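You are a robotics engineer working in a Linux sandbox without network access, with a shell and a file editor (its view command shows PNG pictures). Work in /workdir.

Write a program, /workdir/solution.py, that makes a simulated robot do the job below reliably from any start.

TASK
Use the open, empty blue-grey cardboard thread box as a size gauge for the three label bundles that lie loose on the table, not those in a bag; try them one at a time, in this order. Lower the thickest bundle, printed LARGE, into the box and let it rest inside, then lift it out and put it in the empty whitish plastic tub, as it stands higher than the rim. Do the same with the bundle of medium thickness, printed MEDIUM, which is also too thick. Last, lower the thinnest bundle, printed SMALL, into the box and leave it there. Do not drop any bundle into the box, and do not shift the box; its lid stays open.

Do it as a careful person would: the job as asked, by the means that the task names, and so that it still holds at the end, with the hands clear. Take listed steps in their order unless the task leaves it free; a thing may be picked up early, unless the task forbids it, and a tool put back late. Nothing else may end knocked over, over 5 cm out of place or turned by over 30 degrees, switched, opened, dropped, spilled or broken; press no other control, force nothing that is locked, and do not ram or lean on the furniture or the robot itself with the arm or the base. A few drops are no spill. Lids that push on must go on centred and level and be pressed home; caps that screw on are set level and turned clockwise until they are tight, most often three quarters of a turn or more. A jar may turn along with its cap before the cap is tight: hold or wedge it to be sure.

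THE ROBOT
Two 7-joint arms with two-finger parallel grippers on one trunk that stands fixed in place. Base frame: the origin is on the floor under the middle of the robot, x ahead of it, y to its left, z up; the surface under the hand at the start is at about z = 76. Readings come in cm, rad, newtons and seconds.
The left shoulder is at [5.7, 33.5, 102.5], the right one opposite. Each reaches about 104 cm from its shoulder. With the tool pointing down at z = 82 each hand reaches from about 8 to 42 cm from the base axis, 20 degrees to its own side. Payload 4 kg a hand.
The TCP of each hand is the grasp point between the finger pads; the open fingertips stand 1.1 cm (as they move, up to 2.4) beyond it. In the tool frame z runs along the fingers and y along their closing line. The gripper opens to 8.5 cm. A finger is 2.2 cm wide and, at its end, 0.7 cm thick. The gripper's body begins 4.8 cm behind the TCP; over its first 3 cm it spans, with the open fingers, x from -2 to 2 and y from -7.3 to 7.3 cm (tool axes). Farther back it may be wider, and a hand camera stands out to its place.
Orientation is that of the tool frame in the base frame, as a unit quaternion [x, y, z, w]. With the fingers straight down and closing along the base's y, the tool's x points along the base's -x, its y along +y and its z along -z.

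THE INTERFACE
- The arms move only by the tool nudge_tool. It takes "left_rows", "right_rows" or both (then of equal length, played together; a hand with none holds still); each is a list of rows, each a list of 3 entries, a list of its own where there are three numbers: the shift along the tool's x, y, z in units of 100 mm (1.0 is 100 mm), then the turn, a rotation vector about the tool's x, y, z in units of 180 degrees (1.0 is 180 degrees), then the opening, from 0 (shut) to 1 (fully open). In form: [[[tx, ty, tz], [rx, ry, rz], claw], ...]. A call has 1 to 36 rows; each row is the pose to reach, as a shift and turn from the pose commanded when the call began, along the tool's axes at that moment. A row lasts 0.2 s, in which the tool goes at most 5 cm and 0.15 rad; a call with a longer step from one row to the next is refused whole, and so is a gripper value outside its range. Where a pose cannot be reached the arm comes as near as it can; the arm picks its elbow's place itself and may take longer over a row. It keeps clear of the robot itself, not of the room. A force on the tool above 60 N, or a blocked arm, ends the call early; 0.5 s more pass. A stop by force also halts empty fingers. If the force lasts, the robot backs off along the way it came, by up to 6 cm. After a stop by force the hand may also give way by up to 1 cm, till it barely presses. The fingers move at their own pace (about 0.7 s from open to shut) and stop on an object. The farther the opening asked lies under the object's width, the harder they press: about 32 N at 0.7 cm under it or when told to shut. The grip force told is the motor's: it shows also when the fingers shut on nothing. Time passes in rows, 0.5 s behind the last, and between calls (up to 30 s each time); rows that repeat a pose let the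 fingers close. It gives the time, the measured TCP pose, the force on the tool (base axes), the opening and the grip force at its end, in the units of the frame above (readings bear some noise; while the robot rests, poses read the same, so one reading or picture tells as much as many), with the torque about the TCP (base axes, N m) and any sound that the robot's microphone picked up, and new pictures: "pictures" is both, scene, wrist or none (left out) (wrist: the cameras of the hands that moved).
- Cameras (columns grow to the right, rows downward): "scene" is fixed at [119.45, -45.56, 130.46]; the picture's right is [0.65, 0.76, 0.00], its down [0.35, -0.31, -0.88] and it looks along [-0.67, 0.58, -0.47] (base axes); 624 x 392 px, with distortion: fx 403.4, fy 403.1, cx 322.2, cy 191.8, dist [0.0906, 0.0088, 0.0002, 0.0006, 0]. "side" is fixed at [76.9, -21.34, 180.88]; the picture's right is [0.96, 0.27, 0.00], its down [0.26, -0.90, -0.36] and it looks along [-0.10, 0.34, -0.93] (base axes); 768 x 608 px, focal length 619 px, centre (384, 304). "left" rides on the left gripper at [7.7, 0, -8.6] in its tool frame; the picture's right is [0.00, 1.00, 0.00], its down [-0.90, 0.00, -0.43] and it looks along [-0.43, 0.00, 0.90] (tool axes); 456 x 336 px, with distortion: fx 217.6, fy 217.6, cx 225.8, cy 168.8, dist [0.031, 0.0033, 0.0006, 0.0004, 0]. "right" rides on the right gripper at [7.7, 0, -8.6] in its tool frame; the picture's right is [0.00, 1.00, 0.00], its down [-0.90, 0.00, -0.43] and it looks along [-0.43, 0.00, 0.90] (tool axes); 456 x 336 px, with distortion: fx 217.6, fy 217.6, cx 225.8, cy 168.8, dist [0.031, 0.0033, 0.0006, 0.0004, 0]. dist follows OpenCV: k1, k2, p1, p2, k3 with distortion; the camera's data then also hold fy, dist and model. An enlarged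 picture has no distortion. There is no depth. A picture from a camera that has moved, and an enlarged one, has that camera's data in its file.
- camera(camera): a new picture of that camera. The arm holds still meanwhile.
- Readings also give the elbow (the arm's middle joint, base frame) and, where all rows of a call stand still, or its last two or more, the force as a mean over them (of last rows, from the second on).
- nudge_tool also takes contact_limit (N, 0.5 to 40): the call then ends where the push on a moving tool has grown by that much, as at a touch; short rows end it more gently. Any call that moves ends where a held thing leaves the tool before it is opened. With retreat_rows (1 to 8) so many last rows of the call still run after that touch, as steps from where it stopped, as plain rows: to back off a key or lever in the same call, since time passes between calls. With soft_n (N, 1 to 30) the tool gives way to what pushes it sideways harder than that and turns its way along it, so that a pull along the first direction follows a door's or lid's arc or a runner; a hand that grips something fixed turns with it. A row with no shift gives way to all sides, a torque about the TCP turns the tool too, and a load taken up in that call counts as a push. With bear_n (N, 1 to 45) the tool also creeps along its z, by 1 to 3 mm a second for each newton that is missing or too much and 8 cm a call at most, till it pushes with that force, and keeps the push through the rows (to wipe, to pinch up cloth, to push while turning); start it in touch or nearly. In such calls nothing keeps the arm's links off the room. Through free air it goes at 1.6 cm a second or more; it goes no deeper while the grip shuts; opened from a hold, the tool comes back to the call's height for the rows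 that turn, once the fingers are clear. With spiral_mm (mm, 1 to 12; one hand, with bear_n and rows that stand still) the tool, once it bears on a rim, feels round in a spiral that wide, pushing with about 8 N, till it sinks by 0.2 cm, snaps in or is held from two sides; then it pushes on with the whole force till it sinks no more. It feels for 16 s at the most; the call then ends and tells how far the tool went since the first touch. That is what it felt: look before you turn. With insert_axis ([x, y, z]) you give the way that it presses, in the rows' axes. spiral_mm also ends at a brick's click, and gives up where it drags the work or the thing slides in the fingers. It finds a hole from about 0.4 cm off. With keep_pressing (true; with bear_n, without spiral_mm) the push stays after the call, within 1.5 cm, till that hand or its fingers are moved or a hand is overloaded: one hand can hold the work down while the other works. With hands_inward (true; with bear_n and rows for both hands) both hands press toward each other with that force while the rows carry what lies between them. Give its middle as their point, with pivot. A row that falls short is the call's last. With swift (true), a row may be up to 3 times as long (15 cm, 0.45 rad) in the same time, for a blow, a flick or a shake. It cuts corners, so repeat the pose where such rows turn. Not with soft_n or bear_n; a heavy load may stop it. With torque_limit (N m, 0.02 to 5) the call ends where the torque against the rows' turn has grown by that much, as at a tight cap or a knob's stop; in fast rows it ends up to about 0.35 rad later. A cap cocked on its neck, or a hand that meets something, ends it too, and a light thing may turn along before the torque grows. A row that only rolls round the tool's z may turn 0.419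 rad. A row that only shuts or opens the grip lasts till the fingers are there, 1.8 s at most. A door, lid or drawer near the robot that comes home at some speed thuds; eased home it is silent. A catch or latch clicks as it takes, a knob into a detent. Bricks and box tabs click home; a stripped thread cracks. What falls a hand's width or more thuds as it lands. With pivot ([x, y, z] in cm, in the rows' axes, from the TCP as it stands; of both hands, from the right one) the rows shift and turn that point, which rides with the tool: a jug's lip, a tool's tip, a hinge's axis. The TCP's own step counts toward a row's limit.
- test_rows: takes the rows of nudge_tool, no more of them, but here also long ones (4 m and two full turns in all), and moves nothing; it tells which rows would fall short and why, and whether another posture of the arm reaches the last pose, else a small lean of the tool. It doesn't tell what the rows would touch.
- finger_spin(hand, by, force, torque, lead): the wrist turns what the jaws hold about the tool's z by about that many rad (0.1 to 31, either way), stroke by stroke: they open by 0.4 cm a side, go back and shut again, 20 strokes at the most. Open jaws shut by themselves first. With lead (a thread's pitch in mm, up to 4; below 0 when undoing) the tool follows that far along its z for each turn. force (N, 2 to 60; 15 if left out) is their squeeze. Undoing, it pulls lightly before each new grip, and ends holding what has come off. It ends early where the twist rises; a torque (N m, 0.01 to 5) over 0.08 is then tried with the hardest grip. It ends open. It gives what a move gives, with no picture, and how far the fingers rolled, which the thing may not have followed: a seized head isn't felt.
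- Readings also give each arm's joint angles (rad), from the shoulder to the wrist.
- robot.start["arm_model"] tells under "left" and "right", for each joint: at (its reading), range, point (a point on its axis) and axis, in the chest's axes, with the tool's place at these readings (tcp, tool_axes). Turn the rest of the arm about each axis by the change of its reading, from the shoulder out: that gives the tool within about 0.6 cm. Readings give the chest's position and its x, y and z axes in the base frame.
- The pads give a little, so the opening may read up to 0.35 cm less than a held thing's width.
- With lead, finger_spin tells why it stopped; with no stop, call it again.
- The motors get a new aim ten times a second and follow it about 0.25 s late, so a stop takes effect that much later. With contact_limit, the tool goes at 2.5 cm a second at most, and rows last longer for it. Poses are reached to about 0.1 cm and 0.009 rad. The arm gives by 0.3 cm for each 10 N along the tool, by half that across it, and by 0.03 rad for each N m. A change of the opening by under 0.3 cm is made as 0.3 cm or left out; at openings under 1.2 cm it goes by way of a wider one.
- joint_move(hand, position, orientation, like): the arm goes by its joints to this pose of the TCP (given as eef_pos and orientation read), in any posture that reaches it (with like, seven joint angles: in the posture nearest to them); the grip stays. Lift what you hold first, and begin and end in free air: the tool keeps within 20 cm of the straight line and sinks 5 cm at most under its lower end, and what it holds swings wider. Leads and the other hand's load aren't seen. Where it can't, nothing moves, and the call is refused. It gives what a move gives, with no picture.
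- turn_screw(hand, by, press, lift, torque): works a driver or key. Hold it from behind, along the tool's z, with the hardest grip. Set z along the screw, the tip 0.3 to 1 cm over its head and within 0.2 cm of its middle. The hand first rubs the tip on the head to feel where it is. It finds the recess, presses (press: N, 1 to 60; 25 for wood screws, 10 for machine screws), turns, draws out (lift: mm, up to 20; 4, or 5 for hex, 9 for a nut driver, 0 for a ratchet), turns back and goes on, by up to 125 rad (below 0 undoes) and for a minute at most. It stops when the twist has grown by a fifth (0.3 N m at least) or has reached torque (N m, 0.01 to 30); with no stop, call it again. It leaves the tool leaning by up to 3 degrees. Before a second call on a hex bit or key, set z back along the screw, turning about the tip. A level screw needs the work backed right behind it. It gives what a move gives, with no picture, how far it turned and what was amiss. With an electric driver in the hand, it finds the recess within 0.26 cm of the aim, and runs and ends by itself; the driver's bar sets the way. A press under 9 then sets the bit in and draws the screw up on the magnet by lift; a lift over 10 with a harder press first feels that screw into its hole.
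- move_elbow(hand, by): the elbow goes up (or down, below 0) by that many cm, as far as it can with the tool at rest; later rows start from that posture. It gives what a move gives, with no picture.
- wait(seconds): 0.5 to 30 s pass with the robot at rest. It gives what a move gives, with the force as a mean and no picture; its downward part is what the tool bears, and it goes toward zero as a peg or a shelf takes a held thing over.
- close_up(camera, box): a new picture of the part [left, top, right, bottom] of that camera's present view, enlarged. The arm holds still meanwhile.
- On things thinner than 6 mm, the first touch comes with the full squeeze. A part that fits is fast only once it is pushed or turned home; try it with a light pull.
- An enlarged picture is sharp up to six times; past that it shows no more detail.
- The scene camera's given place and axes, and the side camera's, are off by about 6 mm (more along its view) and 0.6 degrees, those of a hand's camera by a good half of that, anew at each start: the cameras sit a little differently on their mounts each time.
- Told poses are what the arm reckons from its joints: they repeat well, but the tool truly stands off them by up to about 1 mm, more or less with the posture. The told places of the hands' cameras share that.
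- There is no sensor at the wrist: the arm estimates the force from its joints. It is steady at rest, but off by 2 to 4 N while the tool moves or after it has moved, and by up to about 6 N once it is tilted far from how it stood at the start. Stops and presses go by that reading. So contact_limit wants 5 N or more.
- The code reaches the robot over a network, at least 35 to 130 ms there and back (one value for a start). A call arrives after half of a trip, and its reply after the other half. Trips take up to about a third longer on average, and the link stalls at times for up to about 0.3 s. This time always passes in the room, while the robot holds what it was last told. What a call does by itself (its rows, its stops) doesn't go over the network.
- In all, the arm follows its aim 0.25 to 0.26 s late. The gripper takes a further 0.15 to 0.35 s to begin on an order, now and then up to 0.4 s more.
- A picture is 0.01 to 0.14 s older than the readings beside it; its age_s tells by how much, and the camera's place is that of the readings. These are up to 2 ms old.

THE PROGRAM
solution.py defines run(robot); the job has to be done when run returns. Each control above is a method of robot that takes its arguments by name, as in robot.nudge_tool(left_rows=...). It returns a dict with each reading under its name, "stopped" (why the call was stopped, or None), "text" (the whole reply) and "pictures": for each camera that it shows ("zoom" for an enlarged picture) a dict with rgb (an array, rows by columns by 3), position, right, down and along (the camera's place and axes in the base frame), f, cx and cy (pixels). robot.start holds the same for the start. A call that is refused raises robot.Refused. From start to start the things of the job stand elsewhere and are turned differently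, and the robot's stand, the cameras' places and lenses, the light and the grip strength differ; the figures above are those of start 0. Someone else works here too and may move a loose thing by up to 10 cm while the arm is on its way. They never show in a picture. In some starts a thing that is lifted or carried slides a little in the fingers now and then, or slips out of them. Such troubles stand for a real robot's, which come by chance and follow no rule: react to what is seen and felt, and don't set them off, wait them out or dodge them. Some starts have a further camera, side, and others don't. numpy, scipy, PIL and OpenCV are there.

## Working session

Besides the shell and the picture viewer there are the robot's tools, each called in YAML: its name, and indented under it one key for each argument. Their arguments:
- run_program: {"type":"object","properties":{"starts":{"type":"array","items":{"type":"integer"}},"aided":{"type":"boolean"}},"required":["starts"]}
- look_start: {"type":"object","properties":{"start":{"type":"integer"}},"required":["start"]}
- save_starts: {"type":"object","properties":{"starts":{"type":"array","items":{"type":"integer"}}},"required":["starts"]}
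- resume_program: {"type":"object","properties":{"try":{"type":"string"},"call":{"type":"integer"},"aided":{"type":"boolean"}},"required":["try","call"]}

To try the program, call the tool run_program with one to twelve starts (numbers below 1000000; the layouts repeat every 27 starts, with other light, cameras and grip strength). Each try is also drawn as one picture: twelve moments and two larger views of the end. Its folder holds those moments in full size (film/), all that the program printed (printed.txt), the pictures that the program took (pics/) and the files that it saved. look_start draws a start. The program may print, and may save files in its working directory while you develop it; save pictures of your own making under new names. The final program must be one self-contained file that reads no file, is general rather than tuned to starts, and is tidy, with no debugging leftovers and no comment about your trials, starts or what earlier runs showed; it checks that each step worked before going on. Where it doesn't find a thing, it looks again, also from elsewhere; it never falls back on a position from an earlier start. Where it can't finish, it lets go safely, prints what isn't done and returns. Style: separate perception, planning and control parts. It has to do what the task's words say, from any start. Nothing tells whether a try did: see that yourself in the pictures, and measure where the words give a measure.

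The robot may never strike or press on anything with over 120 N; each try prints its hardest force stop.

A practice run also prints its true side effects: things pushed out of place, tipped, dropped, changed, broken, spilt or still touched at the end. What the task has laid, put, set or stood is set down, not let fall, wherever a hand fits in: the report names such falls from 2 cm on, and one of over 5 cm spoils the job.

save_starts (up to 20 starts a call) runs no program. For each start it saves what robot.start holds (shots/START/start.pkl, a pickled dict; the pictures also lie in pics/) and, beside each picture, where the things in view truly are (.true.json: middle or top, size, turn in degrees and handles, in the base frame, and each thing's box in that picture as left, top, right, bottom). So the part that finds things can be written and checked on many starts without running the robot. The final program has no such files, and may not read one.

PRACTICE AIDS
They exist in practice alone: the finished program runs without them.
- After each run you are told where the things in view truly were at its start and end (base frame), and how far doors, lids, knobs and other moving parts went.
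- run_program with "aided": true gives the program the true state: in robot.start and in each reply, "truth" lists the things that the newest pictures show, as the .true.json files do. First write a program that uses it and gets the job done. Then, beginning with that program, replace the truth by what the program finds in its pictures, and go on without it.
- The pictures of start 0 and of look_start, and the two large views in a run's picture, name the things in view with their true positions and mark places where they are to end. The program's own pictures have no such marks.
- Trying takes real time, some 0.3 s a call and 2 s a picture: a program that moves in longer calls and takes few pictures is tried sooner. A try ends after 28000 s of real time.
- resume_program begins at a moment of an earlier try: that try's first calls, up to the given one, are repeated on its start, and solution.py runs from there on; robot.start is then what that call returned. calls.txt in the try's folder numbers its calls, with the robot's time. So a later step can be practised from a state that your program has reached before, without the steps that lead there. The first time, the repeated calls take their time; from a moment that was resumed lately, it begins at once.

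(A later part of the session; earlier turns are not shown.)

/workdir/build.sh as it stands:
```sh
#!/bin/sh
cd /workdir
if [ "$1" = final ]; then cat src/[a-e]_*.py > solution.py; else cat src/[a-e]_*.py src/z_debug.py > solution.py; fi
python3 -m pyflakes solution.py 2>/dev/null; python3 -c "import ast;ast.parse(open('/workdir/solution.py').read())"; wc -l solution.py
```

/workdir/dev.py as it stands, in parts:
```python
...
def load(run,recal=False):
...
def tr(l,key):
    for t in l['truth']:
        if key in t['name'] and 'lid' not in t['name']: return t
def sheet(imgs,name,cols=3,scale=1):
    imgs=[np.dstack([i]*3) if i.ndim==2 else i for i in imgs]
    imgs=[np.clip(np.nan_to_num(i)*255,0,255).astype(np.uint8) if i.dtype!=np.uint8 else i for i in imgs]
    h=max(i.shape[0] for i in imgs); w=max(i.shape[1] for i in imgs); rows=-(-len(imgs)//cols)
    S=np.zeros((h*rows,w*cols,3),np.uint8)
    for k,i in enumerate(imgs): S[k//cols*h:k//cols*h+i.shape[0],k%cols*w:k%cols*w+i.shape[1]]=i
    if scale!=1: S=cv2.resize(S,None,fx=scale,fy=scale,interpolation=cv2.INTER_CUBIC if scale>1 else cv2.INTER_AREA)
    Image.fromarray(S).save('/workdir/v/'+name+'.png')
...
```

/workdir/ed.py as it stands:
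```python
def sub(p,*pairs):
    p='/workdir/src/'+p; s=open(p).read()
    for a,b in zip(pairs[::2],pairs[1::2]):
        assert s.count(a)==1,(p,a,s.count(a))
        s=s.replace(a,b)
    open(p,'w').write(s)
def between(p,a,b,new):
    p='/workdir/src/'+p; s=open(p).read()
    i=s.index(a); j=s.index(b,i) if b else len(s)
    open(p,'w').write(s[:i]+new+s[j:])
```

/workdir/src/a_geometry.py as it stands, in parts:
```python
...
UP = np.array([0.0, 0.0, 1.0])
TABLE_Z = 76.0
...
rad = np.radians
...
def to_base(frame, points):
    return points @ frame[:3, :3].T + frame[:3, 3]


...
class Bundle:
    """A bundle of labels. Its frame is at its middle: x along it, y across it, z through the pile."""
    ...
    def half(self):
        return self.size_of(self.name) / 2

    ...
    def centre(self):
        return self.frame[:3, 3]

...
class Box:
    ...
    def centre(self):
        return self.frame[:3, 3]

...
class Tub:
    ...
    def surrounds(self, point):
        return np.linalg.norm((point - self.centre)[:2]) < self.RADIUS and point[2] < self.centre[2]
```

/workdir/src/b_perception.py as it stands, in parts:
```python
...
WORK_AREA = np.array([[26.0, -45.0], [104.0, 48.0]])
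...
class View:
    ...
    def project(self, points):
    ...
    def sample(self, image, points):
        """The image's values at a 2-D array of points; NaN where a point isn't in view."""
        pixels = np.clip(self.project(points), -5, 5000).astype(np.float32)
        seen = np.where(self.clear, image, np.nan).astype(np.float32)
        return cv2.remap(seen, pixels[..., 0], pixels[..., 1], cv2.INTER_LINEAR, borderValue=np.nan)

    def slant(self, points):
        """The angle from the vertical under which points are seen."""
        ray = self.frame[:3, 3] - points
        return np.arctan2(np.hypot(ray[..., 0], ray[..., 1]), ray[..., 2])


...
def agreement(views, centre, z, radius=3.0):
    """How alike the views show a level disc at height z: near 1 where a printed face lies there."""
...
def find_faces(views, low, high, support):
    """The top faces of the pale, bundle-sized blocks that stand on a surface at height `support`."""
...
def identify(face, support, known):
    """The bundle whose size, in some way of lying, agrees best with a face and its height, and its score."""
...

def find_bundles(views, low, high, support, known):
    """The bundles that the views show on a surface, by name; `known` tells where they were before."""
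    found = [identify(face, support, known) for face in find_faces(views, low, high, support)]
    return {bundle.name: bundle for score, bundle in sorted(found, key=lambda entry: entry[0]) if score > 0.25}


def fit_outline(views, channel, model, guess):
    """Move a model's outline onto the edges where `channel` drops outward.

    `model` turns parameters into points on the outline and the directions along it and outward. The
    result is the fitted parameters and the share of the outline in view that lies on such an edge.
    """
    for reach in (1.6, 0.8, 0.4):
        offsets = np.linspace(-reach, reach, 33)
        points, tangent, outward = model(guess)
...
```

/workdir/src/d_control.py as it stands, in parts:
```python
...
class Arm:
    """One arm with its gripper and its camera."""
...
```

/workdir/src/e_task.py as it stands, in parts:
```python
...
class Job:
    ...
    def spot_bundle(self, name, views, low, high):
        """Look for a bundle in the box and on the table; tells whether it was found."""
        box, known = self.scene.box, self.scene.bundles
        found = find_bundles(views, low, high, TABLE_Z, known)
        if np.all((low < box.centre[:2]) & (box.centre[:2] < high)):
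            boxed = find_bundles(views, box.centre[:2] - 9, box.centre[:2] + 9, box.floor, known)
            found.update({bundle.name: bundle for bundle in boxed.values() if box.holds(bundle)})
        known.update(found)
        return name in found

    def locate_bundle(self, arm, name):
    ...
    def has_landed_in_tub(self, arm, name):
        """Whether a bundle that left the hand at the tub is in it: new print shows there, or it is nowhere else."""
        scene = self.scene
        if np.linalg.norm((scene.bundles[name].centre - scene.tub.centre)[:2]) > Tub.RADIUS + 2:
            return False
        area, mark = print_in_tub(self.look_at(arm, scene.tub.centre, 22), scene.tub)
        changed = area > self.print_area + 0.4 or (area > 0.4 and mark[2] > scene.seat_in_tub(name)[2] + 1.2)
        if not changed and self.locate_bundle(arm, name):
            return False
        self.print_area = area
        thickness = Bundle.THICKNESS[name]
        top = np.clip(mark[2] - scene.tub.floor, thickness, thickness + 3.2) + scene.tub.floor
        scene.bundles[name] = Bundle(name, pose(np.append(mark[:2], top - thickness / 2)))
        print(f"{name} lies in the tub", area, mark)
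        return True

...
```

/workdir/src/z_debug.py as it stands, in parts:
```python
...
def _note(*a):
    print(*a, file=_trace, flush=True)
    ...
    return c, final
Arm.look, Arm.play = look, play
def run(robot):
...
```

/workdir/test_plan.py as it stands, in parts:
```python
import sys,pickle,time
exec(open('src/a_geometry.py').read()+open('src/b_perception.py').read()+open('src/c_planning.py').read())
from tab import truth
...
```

View /workdir/v/miss.png

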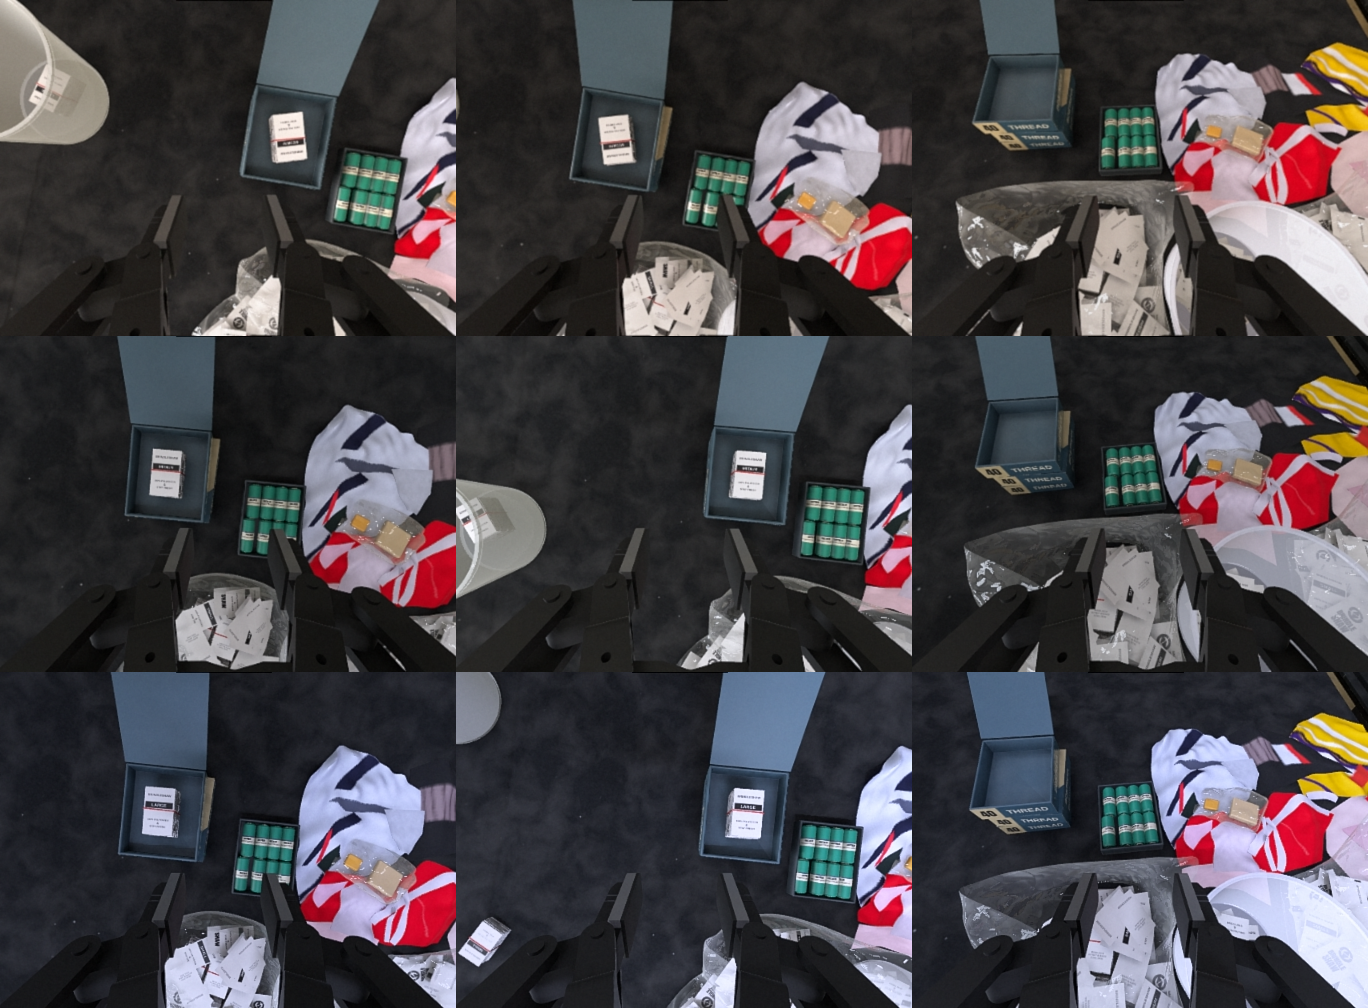

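```bash
cd /workdir; cat > cand.py <<'E'
from dev import *
def groups(L):
    i=0
    while i<len(L):
        l=L[i]
        if l['tag'][-1]=='look_over_table': yield 'table',L[i:i+10]; i+=10
        elif l['tag'][-1]=='look_at': yield l['tag'][-2],L[i:i+3]; i+=3
        else: i+=1
def white(views,b):
    pts=to_base(b.frame,np.stack([*np.meshgrid(np.linspace(-.85,.85,25),np.linspace(-.85,.85,25)),np.zeros((25,25))],-1)@np.eye(3)*0)
    up=np.abs(b.frame[2,:3]).argmax(); a,c=[k for k in range(3) if k!=up]
    u,v=np.meshgrid(np.linspace(-.85,.85,25),np.linspace(-.85,.85,25))
    P=b.centre+UP*b.half[up]+u[...,None]*b.half[a]*b.frame[:3,a]+v[...,None]*b.half[c]*b.frame[:3,c]
    out=[]
    for w in views:
        if w.slant(b.centre)<rad(48):
            m=w.sample(w.rgb.min(axis=2),P); M=w.sample(w.rgb.max(axis=2),P)
            if np.isfinite(m).mean()>.8: out.append((np.nanmedian(m),np.nanmedian(m/M)))
    return np.median(out,axis=0) if out else (np.nan,np.nan)
if __name__=='__main__':
  for r in sys.argv[1:]:
    L=load(r)
    for kind,G in groups(L):
        V=[g['view'] for g in G]
        T={n:np.array(tr(g,n)['centre']) for g in G for n in Bundle.THICKNESS if tr(g,n)}
        for f in find_faces(V,*WORK_AREA,TABLE_Z):
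            s,b=identify(f,TABLE_Z,{})
            if b is None: continue
            d=min(((np.linalg.norm(b.centre-c),n) for n,c in T.items()),default=(99,''))
            ok=d[0]<1 and d[1]==b.name and b.lies_flat
            steep=[v for v in V if v.slant(f.centre)<rad(48)]
            print(r,G[0]['n'],kind,'TRUE' if ok else 'NEAR' if d[0]<4 else 'FALSE',b.name,b.lies_flat,b.centre,'%.2f'%s,'white %.2f %.2f'%tuple(white(V,b)),'ag %.2f %.2f'%(agreement(steep,f.centre,f.centre[2]),agreement(steep,b.centre,f.centre[2],1.5)),'%.2f'%d[0],flush=True)
E
(python3 cand.py 010_start1 010_start3 010_start4 009_start0 > /tmp/c1.txt &  python3 cand.py 010_start5 010_start6 010_start12 009_start2 > /tmp/c2.txt; wait); cat /tmp/c1.txt /tmp/c2.txt > /tmp/c.txt; grep -c TRUE /tmp/c.txt; grep -v TRUE /tmp/c.txt | cut -c5- | head -70; echo; grep TRUE /tmp/c.txt | awk '{print $(NF-7),$0}' | sort -n | head -12
```

```text
105
start1 0 table FALSE SMALL False [52.45 32.1  78.65] 0.05 white 4.00 0.80 ag 0.97 0.97 22.14
start1 10 locate_box FALSE MEDIUM True [ 80.   -36.8   77.07] 0.18 white 1.64 0.51 ag 0.92 0.83 35.20
start1 18 locate_bundle FALSE MEDIUM True [ 80.   -36.9   77.03] 0.15 white 1.39 0.46 ag 0.95 0.93 13.75
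start1 18 locate_bundle FALSE MEDIUM True [ 74.   -39.6   77.13] 0.27 white 2.40 0.62 ag 0.94 0.88 17.75
start1 35 locate_bundle FALSE MEDIUM True [ 80.  -36.9  77. ] 0.15 white 1.41 0.45 ag 0.94 0.92 13.70
start1 35 locate_bundle FALSE MEDIUM True [ 74.   -39.65  77.08] 0.25 white 2.36 0.61 ag 0.95 0.85 17.85
start1 35 locate_bundle FALSE MEDIUM True [ 74.   -39.45  77.15] 0.27 white 2.38 0.61 ag 0.00 0.84 17.66
start1 52 locate_bundle FALSE SMALL True [ 80.   -36.9   76.96] 0.17 white 1.39 0.46 ag 0.96 0.94 13.53
start1 52 locate_bundle FALSE MEDIUM True [ 74.   -39.65  77.09] 0.25 white 2.36 0.60 ag 0.94 0.86 17.63
start3 10 locate_box FALSE MEDIUM True [ 80.1  -26.75  77.08] 0.20 white 1.33 0.46 ag 0.90 0.85 35.54
start3 22 locate_bundle FALSE SMALL True [ 80.05 -26.8   76.94] 0.20 white 1.37 0.45 ag 0.98 0.93 13.80
start3 39 locate_bundle FALSE SMALL True [ 79.15 -29.7   76.96] 0.15 white 1.61 0.52 ag 0.98 0.97 16.36
start3 56 locate_bundle FALSE SMALL True [ 80.05 -26.8   76.97] 0.18 white 1.33 0.45 ag 0.98 0.95 13.44
start4 10 locate_box FALSE MEDIUM True [ 75.2  -31.9   77.03] 0.18 white 1.40 0.51 ag 0.88 0.81 45.49
start4 22 locate_bundle FALSE MEDIUM True [ 74.25 -34.85  77.02] 0.14 white 1.74 0.55 ag 0.97 0.93 16.64
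start4 22 locate_bundle FALSE MEDIUM True [ 69.25 -34.55  77.2 ] 0.34 white 2.35 0.66 ag 0.80 0.71 17.75
start4 39 locate_bundle FALSE MEDIUM True [ 75.1  -31.9   77.01] 0.18 white 1.34 0.46 ag 0.97 0.92 13.50
start4 39 locate_bundle FALSE SMALL True [ 69.1  -34.85  76.94] 0.27 white 2.50 0.68 ag 0.88 0.91 17.81
start4 72 locate_bundle FALSE MEDIUM True [ 74.25 -34.75  77.09] 0.17 white 1.74 0.55 ag 0.96 0.93 16.04
start0 10 locate_box FALSE MEDIUM True [ 80.15 -30.75  77.08] 0.23 white 1.65 0.50 ag 0.00 0.89 37.57
start0 32 locate_bundle FALSE LARGE True [54.1  13.2  77.58] 0.63 white 6.07 0.96 ag 0.91 0.98 15.36
start0 48 locate_bundle FALSE LARGE True [61.9   1.   77.45] 0.51 white 6.09 0.96 ag 0.95 0.81 25.79
start0 54 locate_bundle FALSE LARGE True [62.15  1.05 77.5 ] 0.62 white 6.12 0.96 ag 0.94 0.86 26.03
start0 60 locate_bundle FALSE LARGE True [62.05  1.05 77.54] 0.63 white 6.22 0.96 ag 0.94 0.94 25.93
start0 66 locate_bundle FALSE LARGE True [61.9  1.  77.5] 0.58 white 6.30 0.95 ag 0.93 0.89 25.79
start0 72 locate_bundle FALSE LARGE True [62.    1.15 77.45] 0.58 white 6.13 0.95 ag 0.94 0.82 25.87
start0 78 locate_bundle FALSE LARGE True [61.9  1.  77.5] 0.61 white 5.69 0.95 ag 0.79 0.89 25.79
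start0 81 locate_bundle FALSE SMALL True [ 74.15 -29.25  76.78] 0.30 white 1.59 0.46 ag 0.82 0.00 17.48
start0 94 table FALSE SMALL True [ 74.   -36.75  76.61] 0.18 white 4.66 0.80 ag 0.82 0.94 54.93
start0 111 locate_bundle FALSE MEDIUM True [51.85  5.   77.16] 0.67 white 6.27 0.96 ag 0.97 0.99 20.93
start0 117 locate_bundle FALSE MEDIUM True [52.    5.   77.16] 0.65 white 6.79 0.96 ag 0.96 0.98 20.99
start0 123 locate_bundle FALSE MEDIUM True [52.    5.1  77.09] 0.64 white 6.30 0.96 ag 0.96 0.98 20.90
start0 129 locate_bundle FALSE MEDIUM True [52.    5.1  77.17] 0.67 white 6.06 0.95 ag 0.79 0.98 20.90
start0 135 locate_bundle FALSE MEDIUM True [52.1   5.1  77.11] 0.65 white 6.31 0.96 ag 0.96 0.98 20.94
start0 141 locate_bundle FALSE MEDIUM True [51.95  5.   77.14] 0.65 white 6.50 0.97 ag 0.96 0.98 20.97
start0 147 locate_bundle FALSE MEDIUM True [52.    5.1  77.16] 0.67 white 5.91 0.95 ag 0.79 0.97 20.90
start0 153 locate_bundle FALSE MEDIUM True [52.    5.1  77.16] 0.65 white 6.55 0.96 ag 0.96 0.98 20.90
start0 159 locate_bundle FALSE MEDIUM True [52.    5.1  77.18] 0.68 white 6.44 0.96 ag 0.96 0.99 20.90
start0 197 table FALSE LARGE False [33.75 26.55 78.8 ] 0.25 white 2.51 0.84 ag 0.00 0.00 10.06
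start5 0 table FALSE SMALL True [ 32.45 -20.15  76.95] 0.15 white 3.63 0.70 ag 0.82 0.03 17.41
start5 0 table FALSE LARGE False [51.7  28.65 78.6 ] -0.00 white 4.08 0.79 ag 0.95 0.85 16.95
start5 10 locate_box FALSE MEDIUM True [ 80.3  -39.6   77.03] 0.17 white 1.63 0.51 ag 0.95 0.91 29.77
start5 22 locate_bundle FALSE MEDIUM True [ 74.1  -39.45  77.15] 0.33 white 1.64 0.52 ag 0.00 0.83 17.66
start5 22 locate_bundle FALSE SMALL True [ 80.25 -39.65  76.95] 0.20 white 1.50 0.47 ag 0.96 0.93 16.27
start5 35 locate_bundle FALSE MEDIUM True [ 80.05 -36.8   77.02] 0.19 white 1.36 0.42 ag 0.96 0.92 13.61
start5 49 table FALSE SMALL False [52.45 29.5  78.65] 0.04 white 3.97 0.80 ag 0.97 0.95 18.03
start5 64 locate_bundle FALSE SMALL True [ 74.   -39.75  76.91] 0.29 white 1.68 0.55 ag 0.93 0.91 17.77
start5 64 locate_bundle FALSE SMALL True [ 80.25 -39.7   76.95] 0.20 white 1.53 0.46 ag 0.96 0.93 16.10
start6 10 locate_box FALSE MEDIUM True [ 75.   -37.05  77.  ] 0.19 white 1.38 0.44 ag 0.95 0.85 29.97
start6 18 locate_bundle FALSE MEDIUM True [ 69.1  -39.8   77.11] 0.32 white 1.81 0.54 ag 0.96 0.89 17.93
start6 18 locate_bundle FALSE MEDIUM True [ 75.   -37.05  77.03] 0.21 white 1.36 0.40 ag 0.94 0.89 13.90
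start6 27 has_landed_in_tub FALSE SMALL True [82.7  44.15 76.95] 0.22 white 2.95 0.90 ag 0.90 0.12 27.86
start6 27 has_landed_in_tub FALSE SMALL True [82.65 44.6  76.7 ] 0.26 white 2.97 0.90 ag 0.75 0.16 28.32
start6 27 has_landed_in_tub FALSE SMALL True [87.   43.45 76.65] 0.16 white 2.68 0.88 ag 0.99 0.56 26.16
start6 36 table FALSE SMALL True [83.8  43.2  76.77] 0.29 white 2.58 0.88 ag 0.98 0.87 26.64
start6 51 locate_bundle FALSE MEDIUM True [ 75.   -37.05  77.09] 0.26 white 1.39 0.40 ag 0.97 0.93 13.61
start6 51 locate_bundle FALSE MEDIUM True [ 69.1  -39.85  77.08] 0.32 white 1.92 0.52 ag 0.98 0.95 17.76
start6 60 has_landed_in_tub FALSE MEDIUM True [82.75 43.95 77.15] 0.29 white 2.93 0.90 ag 0.99 0.04 26.82
start6 60 has_landed_in_tub FALSE SMALL True [82.8  44.5  76.75] 0.29 white 2.92 0.90 ag 0.75 0.10 27.40
start6 60 has_landed_in_tub FALSE MEDIUM True [87.8  42.85 77.1 ] 0.20 white 2.61 0.88 ag 0.99 0.32 25.05
start6 68 locate_bundle FALSE SMALL True [ 75.05 -37.15  76.88] 0.28 white 1.41 0.39 ag 0.96 0.88 13.70
start6 68 locate_bundle FALSE SMALL True [ 69.   -40.1   76.81] 0.39 white 1.96 0.53 ag 0.97 0.91 18.02
start12 10 locate_box FALSE SMALL True [ 70.1  -28.7   76.92] 0.23 white 1.86 0.49 ag 0.00 0.00 34.05
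start12 22 locate_bundle FALSE SMALL True [ 75.25 -29.7   76.94] 0.19 white 1.66 0.49 ag 0.97 0.96 16.39
start12 27 locate_tub FALSE SMALL True [ 75.3  -29.8   76.88] 0.23 white 1.86 0.53 ag 0.00 0.00 48.59
start12 27 locate_tub FALSE SMALL True [ 69.05 -29.8   76.91] 0.24 white 1.84 0.53 ag 0.98 0.94 43.25
start12 39 locate_bundle FALSE MEDIUM True [ 75.05 -26.8   77.11] 0.21 white 1.41 0.44 ag 0.95 0.89 13.43
start12 52 locate_bundle FALSE MEDIUM True [ 75.05 -26.8   77.  ] 0.18 white 1.42 0.42 ag 0.97 0.94 13.51
start2 10 locate_box FALSE MEDIUM True [ 75.1  -31.75  77.05] 0.18 white 1.38 0.44 ag 0.95 0.89 30.88
start2 13 locate_bundle FALSE LARGE True [51.2 -0.2 77.6] 0.65 white 6.25 0.96 ag 0.85 0.98 8.79

0.42 009_start0 168 table TRUE SMALL True [43.15 24.1  76.63] 0.42 white 6.42 0.94 ag 0.90 0.93 0.23
0.44 010_start6 0 table TRUE SMALL True [54.35  8.9  76.65] 0.44 white 5.21 0.93 ag 0.73 0.59 0.19
0.45 010_start6 36 table TRUE SMALL True [54.35  8.9  76.65] 0.45 white 5.33 0.91 ag 0.78 0.48 0.19
0.47 009_start0 0 table TRUE SMALL True [43.15 24.1  76.66] 0.47 white 6.63 0.96 ag 0.91 0.92 0.21
0.47 010_start6 0 table TRUE LARGE True [70.7 -7.5 77.5] 0.47 white 5.26 0.91 ag 0.70 0.84 0.14
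0.48 010_start4 57 table TRUE SMALL True [31.55 -5.25 76.89] 0.48 white 5.44 0.87 ag 0.70 0.96 0.18
0.49 009_start0 94 table TRUE SMALL True [43.15 24.1  76.67] 0.49 white 6.43 0.94 ag 0.88 0.94 0.20
0.52 010_start6 0 table TRUE MEDIUM True [35.95  9.8  77.15] 0.52 white 5.22 0.93 ag 0.74 0.56 0.12
0.53 009_start0 0 table TRUE MEDIUM True [36.05  3.   77.25] 0.53 white 6.84 0.98 ag 0.74 0.93 0.19
0.53 009_start0 194 locate_bundle TRUE MEDIUM True [51.9   4.95 77.34] 0.53 white 6.21 0.96 ag 0.75 0.89 0.36
0.53 009_start0 194 locate_bundle TRUE SMALL True [43.25 23.8  76.89] 0.53 white 7.07 0.97 ag 0.93 0.85 0.32
0.53 010_start1 0 table TRUE LARGE True [68.75 -3.35 77.57] 0.53 white 6.18 0.98 ag 0.84 0.91 0.16
```

```bash
cd /workdir; cat > a_tmp.py <<'E'
from dev import *
import json
ims=[]
L=load('010_start4')
for i in (13,15,16,20,37,46):
    l=L[i]; nm='LARGE' if i<30 else 'MEDIUM'
    p=l['view'].project(np.array(tr(l,nm)['centre'],float)).astype(int)
    x,y=np.clip(p,[60,60],[395,275])
    ims.append(cv2.resize(l['pic']['rgb'][y-60:y+60,x-60:x+60],None,fx=3,fy=3,interpolation=cv2.INTER_CUBIC))
sheet(ims,'sides')
out=[]
for n in range(40):
    s=pickle.load(open(f'shots/{n}/start.pkl','rb'))
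    for h in ('left','right'):
        rgb=s['pictures'][h]['rgb'].astype(float)[:200]; g=rgb.mean(2)
        lo,hi=np.percentile(g,[15,50]); c=rgb[(g>=lo)&(g<=hi)].mean()
        out.append((round(c),round(np.percentile(g,99.5)/c,1)))
print(sorted(out))
E
python3 a_tmp.py
```

```text
[(27, np.float64(7.8)), (28, np.float64(7.6)), (29, np.float64(7.0)), (30, np.float64(6.8)), (31, np.float64(6.8)), (31, np.float64(7.9)), (31, np.float64(8.1)), (32, np.float64(6.4)), (32, np.float64(6.8)), (32, np.float64(6.8)), (33, np.float64(5.8)), (33, np.float64(6.2)), (33, np.float64(6.6)), (33, np.float64(6.8)), (33, np.float64(6.9)), (33, np.float64(6.9)), (33, np.float64(7.3)), (33, np.float64(7.6)), (34, np.float64(6.4)), (34, np.float64(6.4)), (34, np.float64(6.4)), (34, np.float64(7.0)), (35, np.float64(6.2)), (35, np.float64(6.5)), (35, np.float64(6.5)), (35, np.float64(6.6)), (36, np.float64(5.5)), (36, np.float64(6.0)), (36, np.float64(6.2)), (36, np.float64(6.3)), (36, np.float64(6.6)), (37, np.float64(5.6)), (37, np.float64(6.1)), (37, np.float64(6.1)), (37, np.float64(6.2)), (37, np.float64(6.2)), (37, np.float64(6.2)), (37, np.float64(6.3)), (37, np.float64(6.5)), (37, np.float64(6.6)), (37, np.float64(6.9)), (38, np.float64(5.8)), (38, np.float64(5.8)), (38, np.float64(6.1)), (38, np.float64(6.1)), (38, np.float64(6.3)), (39, np.float64(5.6)), (39, np.float64(5.6)), (39, np.float64(6.0)), (39, np.float64(6.0)), (39, np.float64(6.4)), (40, np.float64(5.6)), (40, np.float64(5.7)), (40, np.float64(6.4)), (41, np.float64(5.6)), (41, np.float64(5.7)), (41, np.float64(6.3)), (42, np.float64(5.4)), (42, np.float64(5.9)), (42, np.float64(5.9)), (42, np.float64(5.9)), (42, np.float64(6.0)), (43, np.float64(5.6)), (43, np.float64(5.8)), (43, np.float64(5.9)), (43, np.float64(6.0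)), (44, np.float64(5.6)), (44, np.float64(5.7)), (44, np.float64(5.8)), (44, np.float64(5.8)), (45, np.float64(5.3)), (45, np.float64(5.5)), (47, np.float64(5.3)), (47, np.float64(5.4)), (47, np.float64(5.4)), (47, np.float64(5.4)), (48, np.float64(5.3)), (49, np.float64(5.2)), (53, np.float64(4.8)), (57, np.float64(4.5))]
```

View /workdir/v/sides.png

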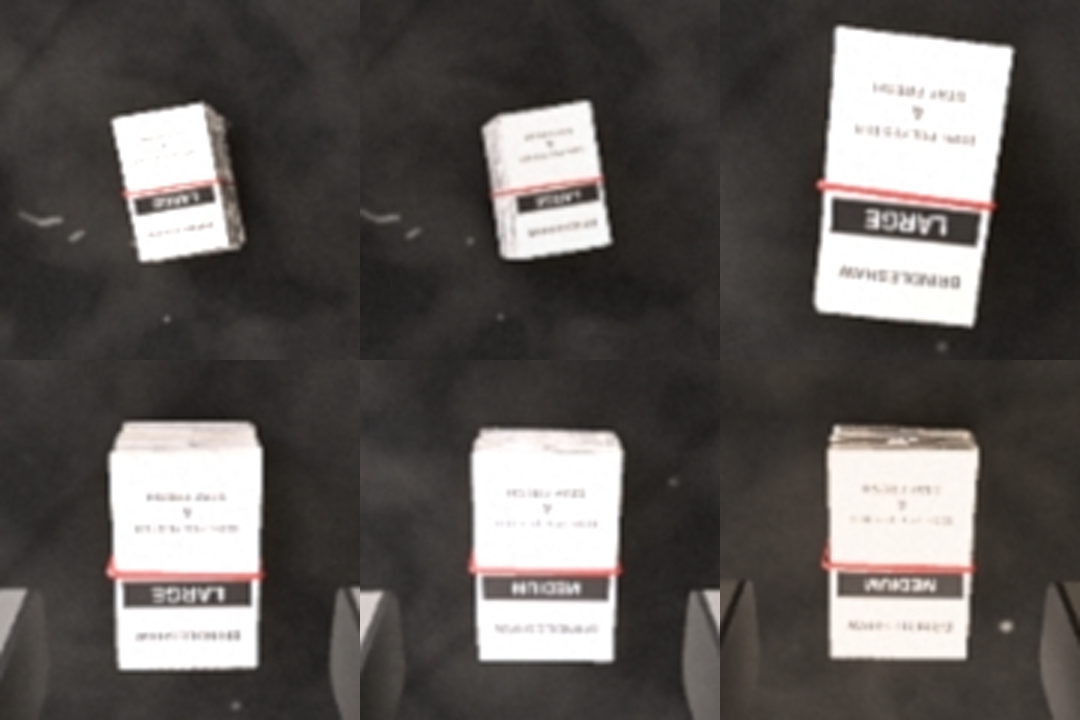

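```bash
cd /workdir; cat > a_tmp.py <<'E'
from ed import *
between('b_perception.py','def find_bundles(','def fit_outline(','''def is_white(views, bundle):
    """Whether the top of a supposed bundle is mostly as white as paper."""
    lattice = np.array(list(itertools.product(np.linspace(-0.8, 0.8, 9), repeat=3)))
    points = to_base(bundle.frame, lattice * bundle.half)
    points[:, 2] = bundle.top
    levels = np.array([view.sample(view.rgb.min(axis=2), points[None])
                       for view in views if view.slant(bundle.centre) < rad(50)])
    return np.sum(levels > 3.2) > 0.5 * np.isfinite(levels).sum()


def find_bundles(views, low, high, support, known):
    """The bundles that the views show on a surface, by name; `known` tells where they were before."""
    found = [identify(face, support, known) for face in find_faces(views, low, high, support)]
    found.sort(key=lambda entry: entry[0])
    return {bundle.name: bundle for score, bundle in found if score > 0.28 and is_white(views, bundle)}


''')
sub('e_task.py','''        known.update(found)
        return name in found
''','''        found = {bundle.name: bundle for bundle in found.values() if not self.scene.tub.surrounds(bundle.centre)}
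        known.update(found)
        return name in found
''','print(f"{name} lies in the tub", area, mark)','print(f"{name} lies in the tub")')
sub('z_debug.py','Arm.look, Arm.play = look, play','''_print_in_tub = print_in_tub
def print_in_tub(views, tub):
    r = _print_in_tub(views, tub)
    _note("PRINT", r)
    return r
Arm.look, Arm.play = look, play''')
E
python3 a_tmp.py; ./build.sh; cat > a_tmp.py <<'E'
from cand import *
for r in sys.argv[1:]:
    L=load(r); bad=0; n=0
    for kind,G in groups(L):
        if kind not in('table','locate_bundle'): continue
        V=[g['view'] for g in G]
        T={n:np.array(tr(g,n)['centre']) for g in G for n in Bundle.THICKNESS if tr(g,n)}
        F=find_bundles(V,*WORK_AREA,TABLE_Z,{})
        if kind=='table': print(r,G[0]['n'],list(F))
        for b in F.values():
            n+=1
            if b.name not in T or np.linalg.norm(b.centre-T[b.name])>1: print(r,G[0]['n'],'bad',b.name,b.centre)
    print(r,n)
E
python3 a_tmp.py 010_start1 010_start4 & python3 a_tmp.py 010_start5 010_start6; wait
```

```text
1504 solution.py
010_start1 0 ['MEDIUM', 'LARGE', 'SMALL']
010_start1 11
010_start4 0 ['SMALL', 'LARGE', 'MEDIUM']
010_start4 57 ['SMALL']
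010_start4 12
010_start5 0 ['SMALL', 'MEDIUM', 'LARGE']
010_start5 49 ['SMALL']
010_start5 8
010_start6 0 ['SMALL', 'LARGE', 'MEDIUM']
010_start6 36 ['SMALL', 'MEDIUM']
010_start6 11
```

run_program:
  starts: [7,8,9,10,11,13,14,15,16,17]
  aided: true

```text
start 7: the program ran to its end; ended at 382 s after 196 calls; force stops 0; side effects: none; picture: runs/011_start7/film.png
truly, at the start (base frame, cm): bundle of 200 LARGE labels middle [45.5, 11.3, 77.6], turned 16.0 degrees; top thread box middle [81.6, -24.8, 82.4], turned -89.0 degrees; spare tub middle [91.2, 11.5, 81.9], turned -132.0 degrees; bundle of 150 MEDIUM labels middle [56.0, 4.3, 77.2], turned -174.0 degrees; bundle of 100 SMALL labels middle [51.7, -11.2, 76.8], turned 6.0 degrees; ribbon end of the tied rolls middle [37.5, -36.1, 83.7], its own corners [[42.2, -32.5, 82.7], [32.2, -34.4, 80.8], [31.7, -33.9, 84.2], [42.2, -32.5, 86.2]], 53% lying open; tied label rolls middle [36.7, -31.3, 81.6], turned -90.0 degrees; care label middle [50.6, -24.6, 78.1], its own corners [[47.7, -26.1, 77.5], [50.5, -27.9, 78.4], [53.5, -23.2, 78.6], [50.7, -21.3, 77.8]], 100% lying open; care label middle [49.9, -25.5, 77.9], its own corners [[49.2, -22.3, 77.5], [46.9, -24.8, 76.8], [50.5, -28.7, 78.4], [52.9, -26.2, 79.0]], 100% lying open; size label middle [49.4, -27.3, 78.1], its own corners [[46.5, -26.1, 77.1], [47.0, -29.5, 77.6], [52.3, -28.5, 79.0], [51.8, -25.1, 78.6]], 100% lying open; size label middle [51.8, -23.9, 78.2], its own corners [[48.9, -22.5, 77.3], [49.3, -26.0, 77.8], [54.7, -25.3, 79.0], [54.3, -21.8, 78.7]], 100% lying open; care label middle [52.2, -23.4, 78.0], its own corners [[55.2, -22.2, 78.5], [52.5, -20.1, 77.8], [49.1, -24.5, 77.6], [51.8, -26.7, 78.3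]], 100% lying open; care label middle [49.6, -23.7, 77.4], its own corners [[52.6, -22.6, 78.1], [50.1, -20.4, 77.3], [46.5, -24.8, 76.7], [49.1, -27.0, 77.5]], 100% lying open; size label middle [49.8, -28.8, 78.3], its own corners [[51.2, -25.7, 78.3], [47.8, -26.4, 77.2], [48.5, -31.8, 78.6], [51.8, -31.1, 79.4]], 100% lying open; care label middle [49.9, -31.4, 78.5], its own corners [[47.2, -33.0, 77.5], [49.8, -34.7, 78.8], [52.7, -29.9, 79.4], [49.9, -28.2, 78.0]], 100% lying open; size label middle [48.3, -26.6, 76.9], its own corners [[45.6, -28.3, 76.0], [48.6, -29.9, 76.8], [51.0, -24.9, 77.8], [48.0, -23.3, 76.8]], 100% lying open
truly, at the end (base frame, cm): bundle of 200 LARGE labels middle [94.1, 10.7, 78.0], turned -103.0 degrees; top thread box middle [81.7, -24.8, 82.4], turned -89.0 degrees; spare tub middle [91.2, 11.5, 81.9], turned -132.0 degrees; bundle of 150 MEDIUM labels middle [94.2, 10.8, 80.8], turned 79.0 degrees; bundle of 100 SMALL labels middle [81.7, -24.6, 82.4], turned 91.0 degrees; ribbon end of the tied rolls middle [37.5, -36.1, 83.7], its own corners [[42.2, -32.5, 82.7], [32.2, -34.4, 80.8], [31.7, -33.9, 84.2], [42.2, -32.5, 86.2]], 53% lying open; tied label rolls middle [36.7, -31.3, 81.6], turned -90.0 degrees; fourth label of the ribbon middle [48.1, -55.7, 80.9], its own corners [[45.9, -53.7, 80.1], [45.5, -57.2, 80.1], [50.3, -57.8, 80.3], [50.7, -54.3, 80.3]], 99% lying open; care label middle [50.9, -37.8, 78.6], its own corners [[54.0, -37.1, 79.7], [51.5, -34.7, 79.5], [47.9, -38.5, 77.4], [50.4, -40.9, 77.7]], 100% lying open; brand label middle [46.6, -36.8, 77.3], its own corners [[43.6, -35.8, 76.3], [44.4, -39.2, 76.6], [49.5, -37.8, 78.6], [48.7, -34.5, 78.0]], 100% lying open; care label middle [52.5, -32.7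, 79.5], its own corners [[55.3, -30.9, 79.4], [52.1, -29.4, 79.4], [49.7, -34.4, 79.6], [52.9, -35.9, 79.7]], 100% lying open; brand label middle [48.3, -41.4, 77.1], its own corners [[45.2, -40.6, 76.3], [46.4, -43.9, 76.1], [51.4, -42.2, 77.9], [50.2, -38.9, 78.2]], 100% lying open; care label middle [49.3, -34.1, 78.1], its own corners [[46.8, -32.2, 77.1], [46.6, -35.7, 77.0], [51.8, -36.0, 79.1], [52.1, -32.5, 79.2]], 100% lying open; brand label middle [46.8, -40.4, 76.8], its own corners [[48.6, -43.2, 76.9], [50.0, -40.1, 77.8], [45.1, -37.6, 76.7], [43.6, -40.7, 76.1]], 100% lying open; brand label middle [46.6, -40.7, 76.7], its own corners [[49.5, -42.0, 77.2], [48.9, -38.7, 77.8], [43.6, -39.3, 76.1], [44.1, -42.8, 76.0]], 100% lying open; label tub middle [57.3, -49.2, 81.9], turned -90.0 degrees
truly, parts that move: top thread box lid turns from 0 (shut) to 150 (open) degrees: 150 at the start, 150 to 150 on the way, 150 at the end; middle thread box lid turns from 0 (shut) to 150 (open) degrees: -0 at the start, -0 to -0 on the way, -0 at the end; bottom thread box lid turns from 0 (shut) to 150 (open) degrees: -0 at the start, -0 to -0 on the way, -0 at the end
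LARGE rests in the box, its top 1.1 cm above the rim
LARGE lies in the tub
MEDIUM rests in the box, its top 0.2 cm above the rim
MEDIUM lies in the tub
SMALL rests in the box, its top 0.7 cm below the rim
Done: LARGE and MEDIUM are in the tub, SMALL is in the box

start 8: the program ran to its end; ended at 340 s after 175 calls; force stops 0; side effects: none; picture: runs/011_start8/film.png
truly, at the start (base frame, cm): bundle of 200 LARGE labels middle [35.3, 9.0, 77.6], turned -73.0 degrees; top thread box middle [76.6, -19.8, 82.4], turned -89.0 degrees; spare tub middle [72.7, 11.2, 81.9], turned -167.0 degrees; bundle of 150 MEDIUM labels middle [48.8, -3.8, 77.2], turned 157.0 degrees; bundle of 100 SMALL labels middle [39.3, -1.5, 76.8], turned -63.0 degrees; ribbon end of the tied rolls middle [32.5, -31.1, 83.7], its own corners [[37.2, -27.5, 82.7], [27.2, -29.4, 80.8], [26.7, -28.9, 84.2], [37.2, -27.5, 86.2]], 53% lying open; tied label rolls middle [31.7, -26.3, 81.6], turned -90.0 degrees; care label middle [47.5, -27.7, 79.5], its own corners [[50.3, -25.9, 79.4], [47.1, -24.4, 79.4], [44.7, -29.4, 79.6], [47.9, -30.9, 79.7]], 100% lying open; care label middle [44.9, -26.4, 78.5], its own corners [[42.2, -28.0, 77.5], [44.8, -29.7, 78.8], [47.7, -24.9, 79.4], [44.9, -23.2, 78.0]], 100% lying open; size label middle [44.8, -23.8, 78.3], its own corners [[46.2, -20.7, 78.3], [42.8, -21.4, 77.2], [43.5, -26.8, 78.6], [46.8, -26.1, 79.4]], 100% lying open; size label middle [47.7, -24.8, 78.7], its own corners [[50.7, -26.1, 78.9], [50.1, -22.6, 78.4], [44.7, -23.7, 78.1], [45.3, -27.0, 78.8]], 100% lying open; size label middle [44.4, -22.3, 78.1], its own corners [[41.5, -21.0, 77.1], [42.0, -24.5, 77.6], [47.3, -23.5, 79.0], [46.8, -20.1,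 78.6]], 100% lying open; care label middle [47.5, -24.8, 78.6], its own corners [[46.4, -27.9, 78.9], [49.8, -27.1, 79.1], [48.7, -21.7, 78.2], [45.3, -22.5, 78.0]], 100% lying open; care label middle [45.6, -19.6, 78.1], its own corners [[42.7, -21.1, 77.5], [45.5, -22.9, 78.4], [48.5, -18.2, 78.6], [45.7, -16.3, 77.8]], 100% lying open; care label middle [44.9, -20.5, 77.9], its own corners [[44.2, -17.3, 77.5], [41.9, -19.8, 76.8], [45.6, -23.7, 78.4], [47.9, -21.2, 79.0]], 100% lying open; care label middle [49.4, -29.1, 79.4], its own corners [[51.0, -26.2, 79.1], [47.5, -26.3, 79.3], [47.7, -31.9, 79.8], [51.2, -31.8, 79.5]], 100% lying open
truly, at the end (base frame, cm): bundle of 200 LARGE labels middle [73.3, 11.0, 78.0], turned -108.0 degrees; top thread box middle [76.7, -19.7, 82.4], turned -88.0 degrees; spare tub middle [72.7, 11.2, 81.9], turned -167.0 degrees; bundle of 150 MEDIUM labels middle [72.4, 15.3, 78.1], turned -102.0 degrees; bundle of 100 SMALL labels middle [76.6, -19.6, 82.4], turned -74.0 degrees; ribbon end of the tied rolls middle [32.5, -31.1, 83.7], its own corners [[37.2, -27.5, 82.7], [27.2, -29.4, 80.8], [26.7, -28.9, 84.2], [37.2, -27.5, 86.2]], 53% lying open; fourth label of the ribbon middle [43.1, -50.7, 80.9], its own corners [[40.9, -48.7, 80.1], [40.5, -52.2, 80.1], [45.3, -52.8, 80.3], [45.7, -49.3, 80.3]], 99% lying open; label tub middle [52.3, -44.2, 81.9], turned -90.0 degrees; concrete weight middle [43.2, 36.1, 78.6], turned -90.0 degrees; label roll middle [43.1, -50.7, 78.7], turned -97.0 degrees; care label middle [45.9, -32.8, 78.6], its own corners [[49.0, -32.1, 79.7], [46.5, -29.7, 79.5], [42.9, -33.5, 77.4], [45.4, -35.9, 77.7]], 100% lying open; size label middle [48.1, -35.2, 78.0], its own corners [[45.0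, -36.2, 77.6], [47.8, -38.0, 76.4], [51.2, -34.1, 78.3], [48.5, -32.4, 79.9]], 100% lying open; brand label middle [43.3, -36.4, 77.1], its own corners [[40.2, -35.6, 76.3], [41.4, -38.9, 76.1], [46.4, -37.1, 77.9], [45.2, -33.9, 78.2]], 100% lying open; third label of the ribbon middle [45.2, -51.0, 77.8], its own corners [[45.8, -49.3, 80.3], [45.3, -52.8, 80.3], [43.2, -52.5, 76.0], [43.7, -49.1, 76.0]], 54% lying open; brand label middle [41.8, -35.4, 76.8], its own corners [[43.6, -38.2, 76.9], [45.0, -35.1, 77.8], [40.1, -32.6, 76.7], [38.6, -35.7, 76.1]], 100% lying open; care label middle [49.4, -29.1, 79.4], its own corners [[51.0, -26.2, 79.1], [47.5, -26.3, 79.3], [47.7, -31.9, 79.8], [51.2, -31.8, 79.5]], 100% lying open
truly, parts that move: middle thread box lid turns from 0 (shut) to 150 (open) degrees: -0 at the start, -0 to -0 on the way, -0 at the end; top thread box lid turns from 0 (shut) to 150 (open) degrees: 150 at the start, 150 to 150 on the way, 150 at the end; bottom thread box lid turns from 0 (shut) to 150 (open) degrees: -0 at the start, -0 to -0 on the way, -0 at the end
LARGE rests in the box, its top 1.1 cm above the rim
LARGE lies in the tub
MEDIUM rests in the box, its top 0.2 cm above the rim
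MEDIUM lies in the tub
SMALL rests in the box, its top 0.5 cm below the rim
Done: LARGE and MEDIUM are in the tub, SMALL is in the box

start 9: the program ran to its end; ended at 201 s after 101 calls; force stops 0; side effects: none; picture: runs/011_start9/film.png
truly, at the start (base frame, cm): bundle of 200 LARGE labels middle [34.1, -6.0, 77.6], turned 31.0 degrees; top thread box middle [76.6, -19.8, 82.4], turned -89.0 degrees; spare tub middle [73.1, 6.6, 81.9], turned -46.0 degrees; bundle of 150 MEDIUM labels middle [47.6, 22.4, 77.2], turned -90.0 degrees; bundle of 100 SMALL labels middle [51.1, 10.2, 76.8], turned 12.0 degrees; ribbon end of the tied rolls middle [32.5, -31.1, 83.7], its own corners [[37.2, -27.5, 82.7], [27.2, -29.4, 80.8], [26.7, -28.9, 84.2], [37.2, -27.5, 86.2]], 53% lying open; tied label rolls middle [31.7, -26.3, 81.6], turned -90.0 degrees; concrete weight middle [43.2, 36.1, 78.6], turned -90.0 degrees; care label middle [45.6, -19.6, 78.1], its own corners [[42.7, -21.1, 77.5], [45.5, -22.9, 78.4], [48.5, -18.2, 78.6], [45.7, -16.3, 77.8]], 100% lying open; size label middle [46.8, -18.9, 78.2], its own corners [[43.9, -17.5, 77.3], [44.3, -21.0, 77.8], [49.7, -20.3, 79.0], [49.3, -16.8, 78.7]], 100% lying open; care label middle [44.9, -20.5, 77.9], its own corners [[44.2, -17.3, 77.5], [41.9, -19.8, 76.8], [45.6, -23.7, 78.4], [47.9, -21.2, 79.0]], 100% lying open; care label middle [47.2, -18.4, 78.0], its own corners [[50.2, -17.2, 78.5], [47.5, -15.1, 77.8], [44.1, -19.5, 77.6], [46.8, -21.6, 78.3]], 100% lying open; size label middle [44.4, -22.3, 78.1], its own corners [[41.5, -21.0, 77.1], [42.0, -24.5, 77.6], [47.3, -23.5, 79.0], [46.8, -20.1, 78.6]], 100% lying open; care label middle [44.6, -18.7, 77.4], its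 own corners [[47.6, -17.6, 78.1], [45.1, -15.4, 77.3], [41.5, -19.8, 76.7], [44.1, -22.0, 77.5]], 100% lying open; size label middle [44.8, -23.8, 78.3], its own corners [[46.2, -20.7, 78.3], [42.8, -21.4, 77.2], [43.5, -26.8, 78.6], [46.8, -26.1, 79.4]], 100% lying open; care label middle [46.5, -16.9, 76.9], its own corners [[47.7, -19.8, 78.0], [49.7, -17.2, 76.8], [45.2, -13.9, 76.1], [43.2, -16.6, 77.0]], 100% lying open
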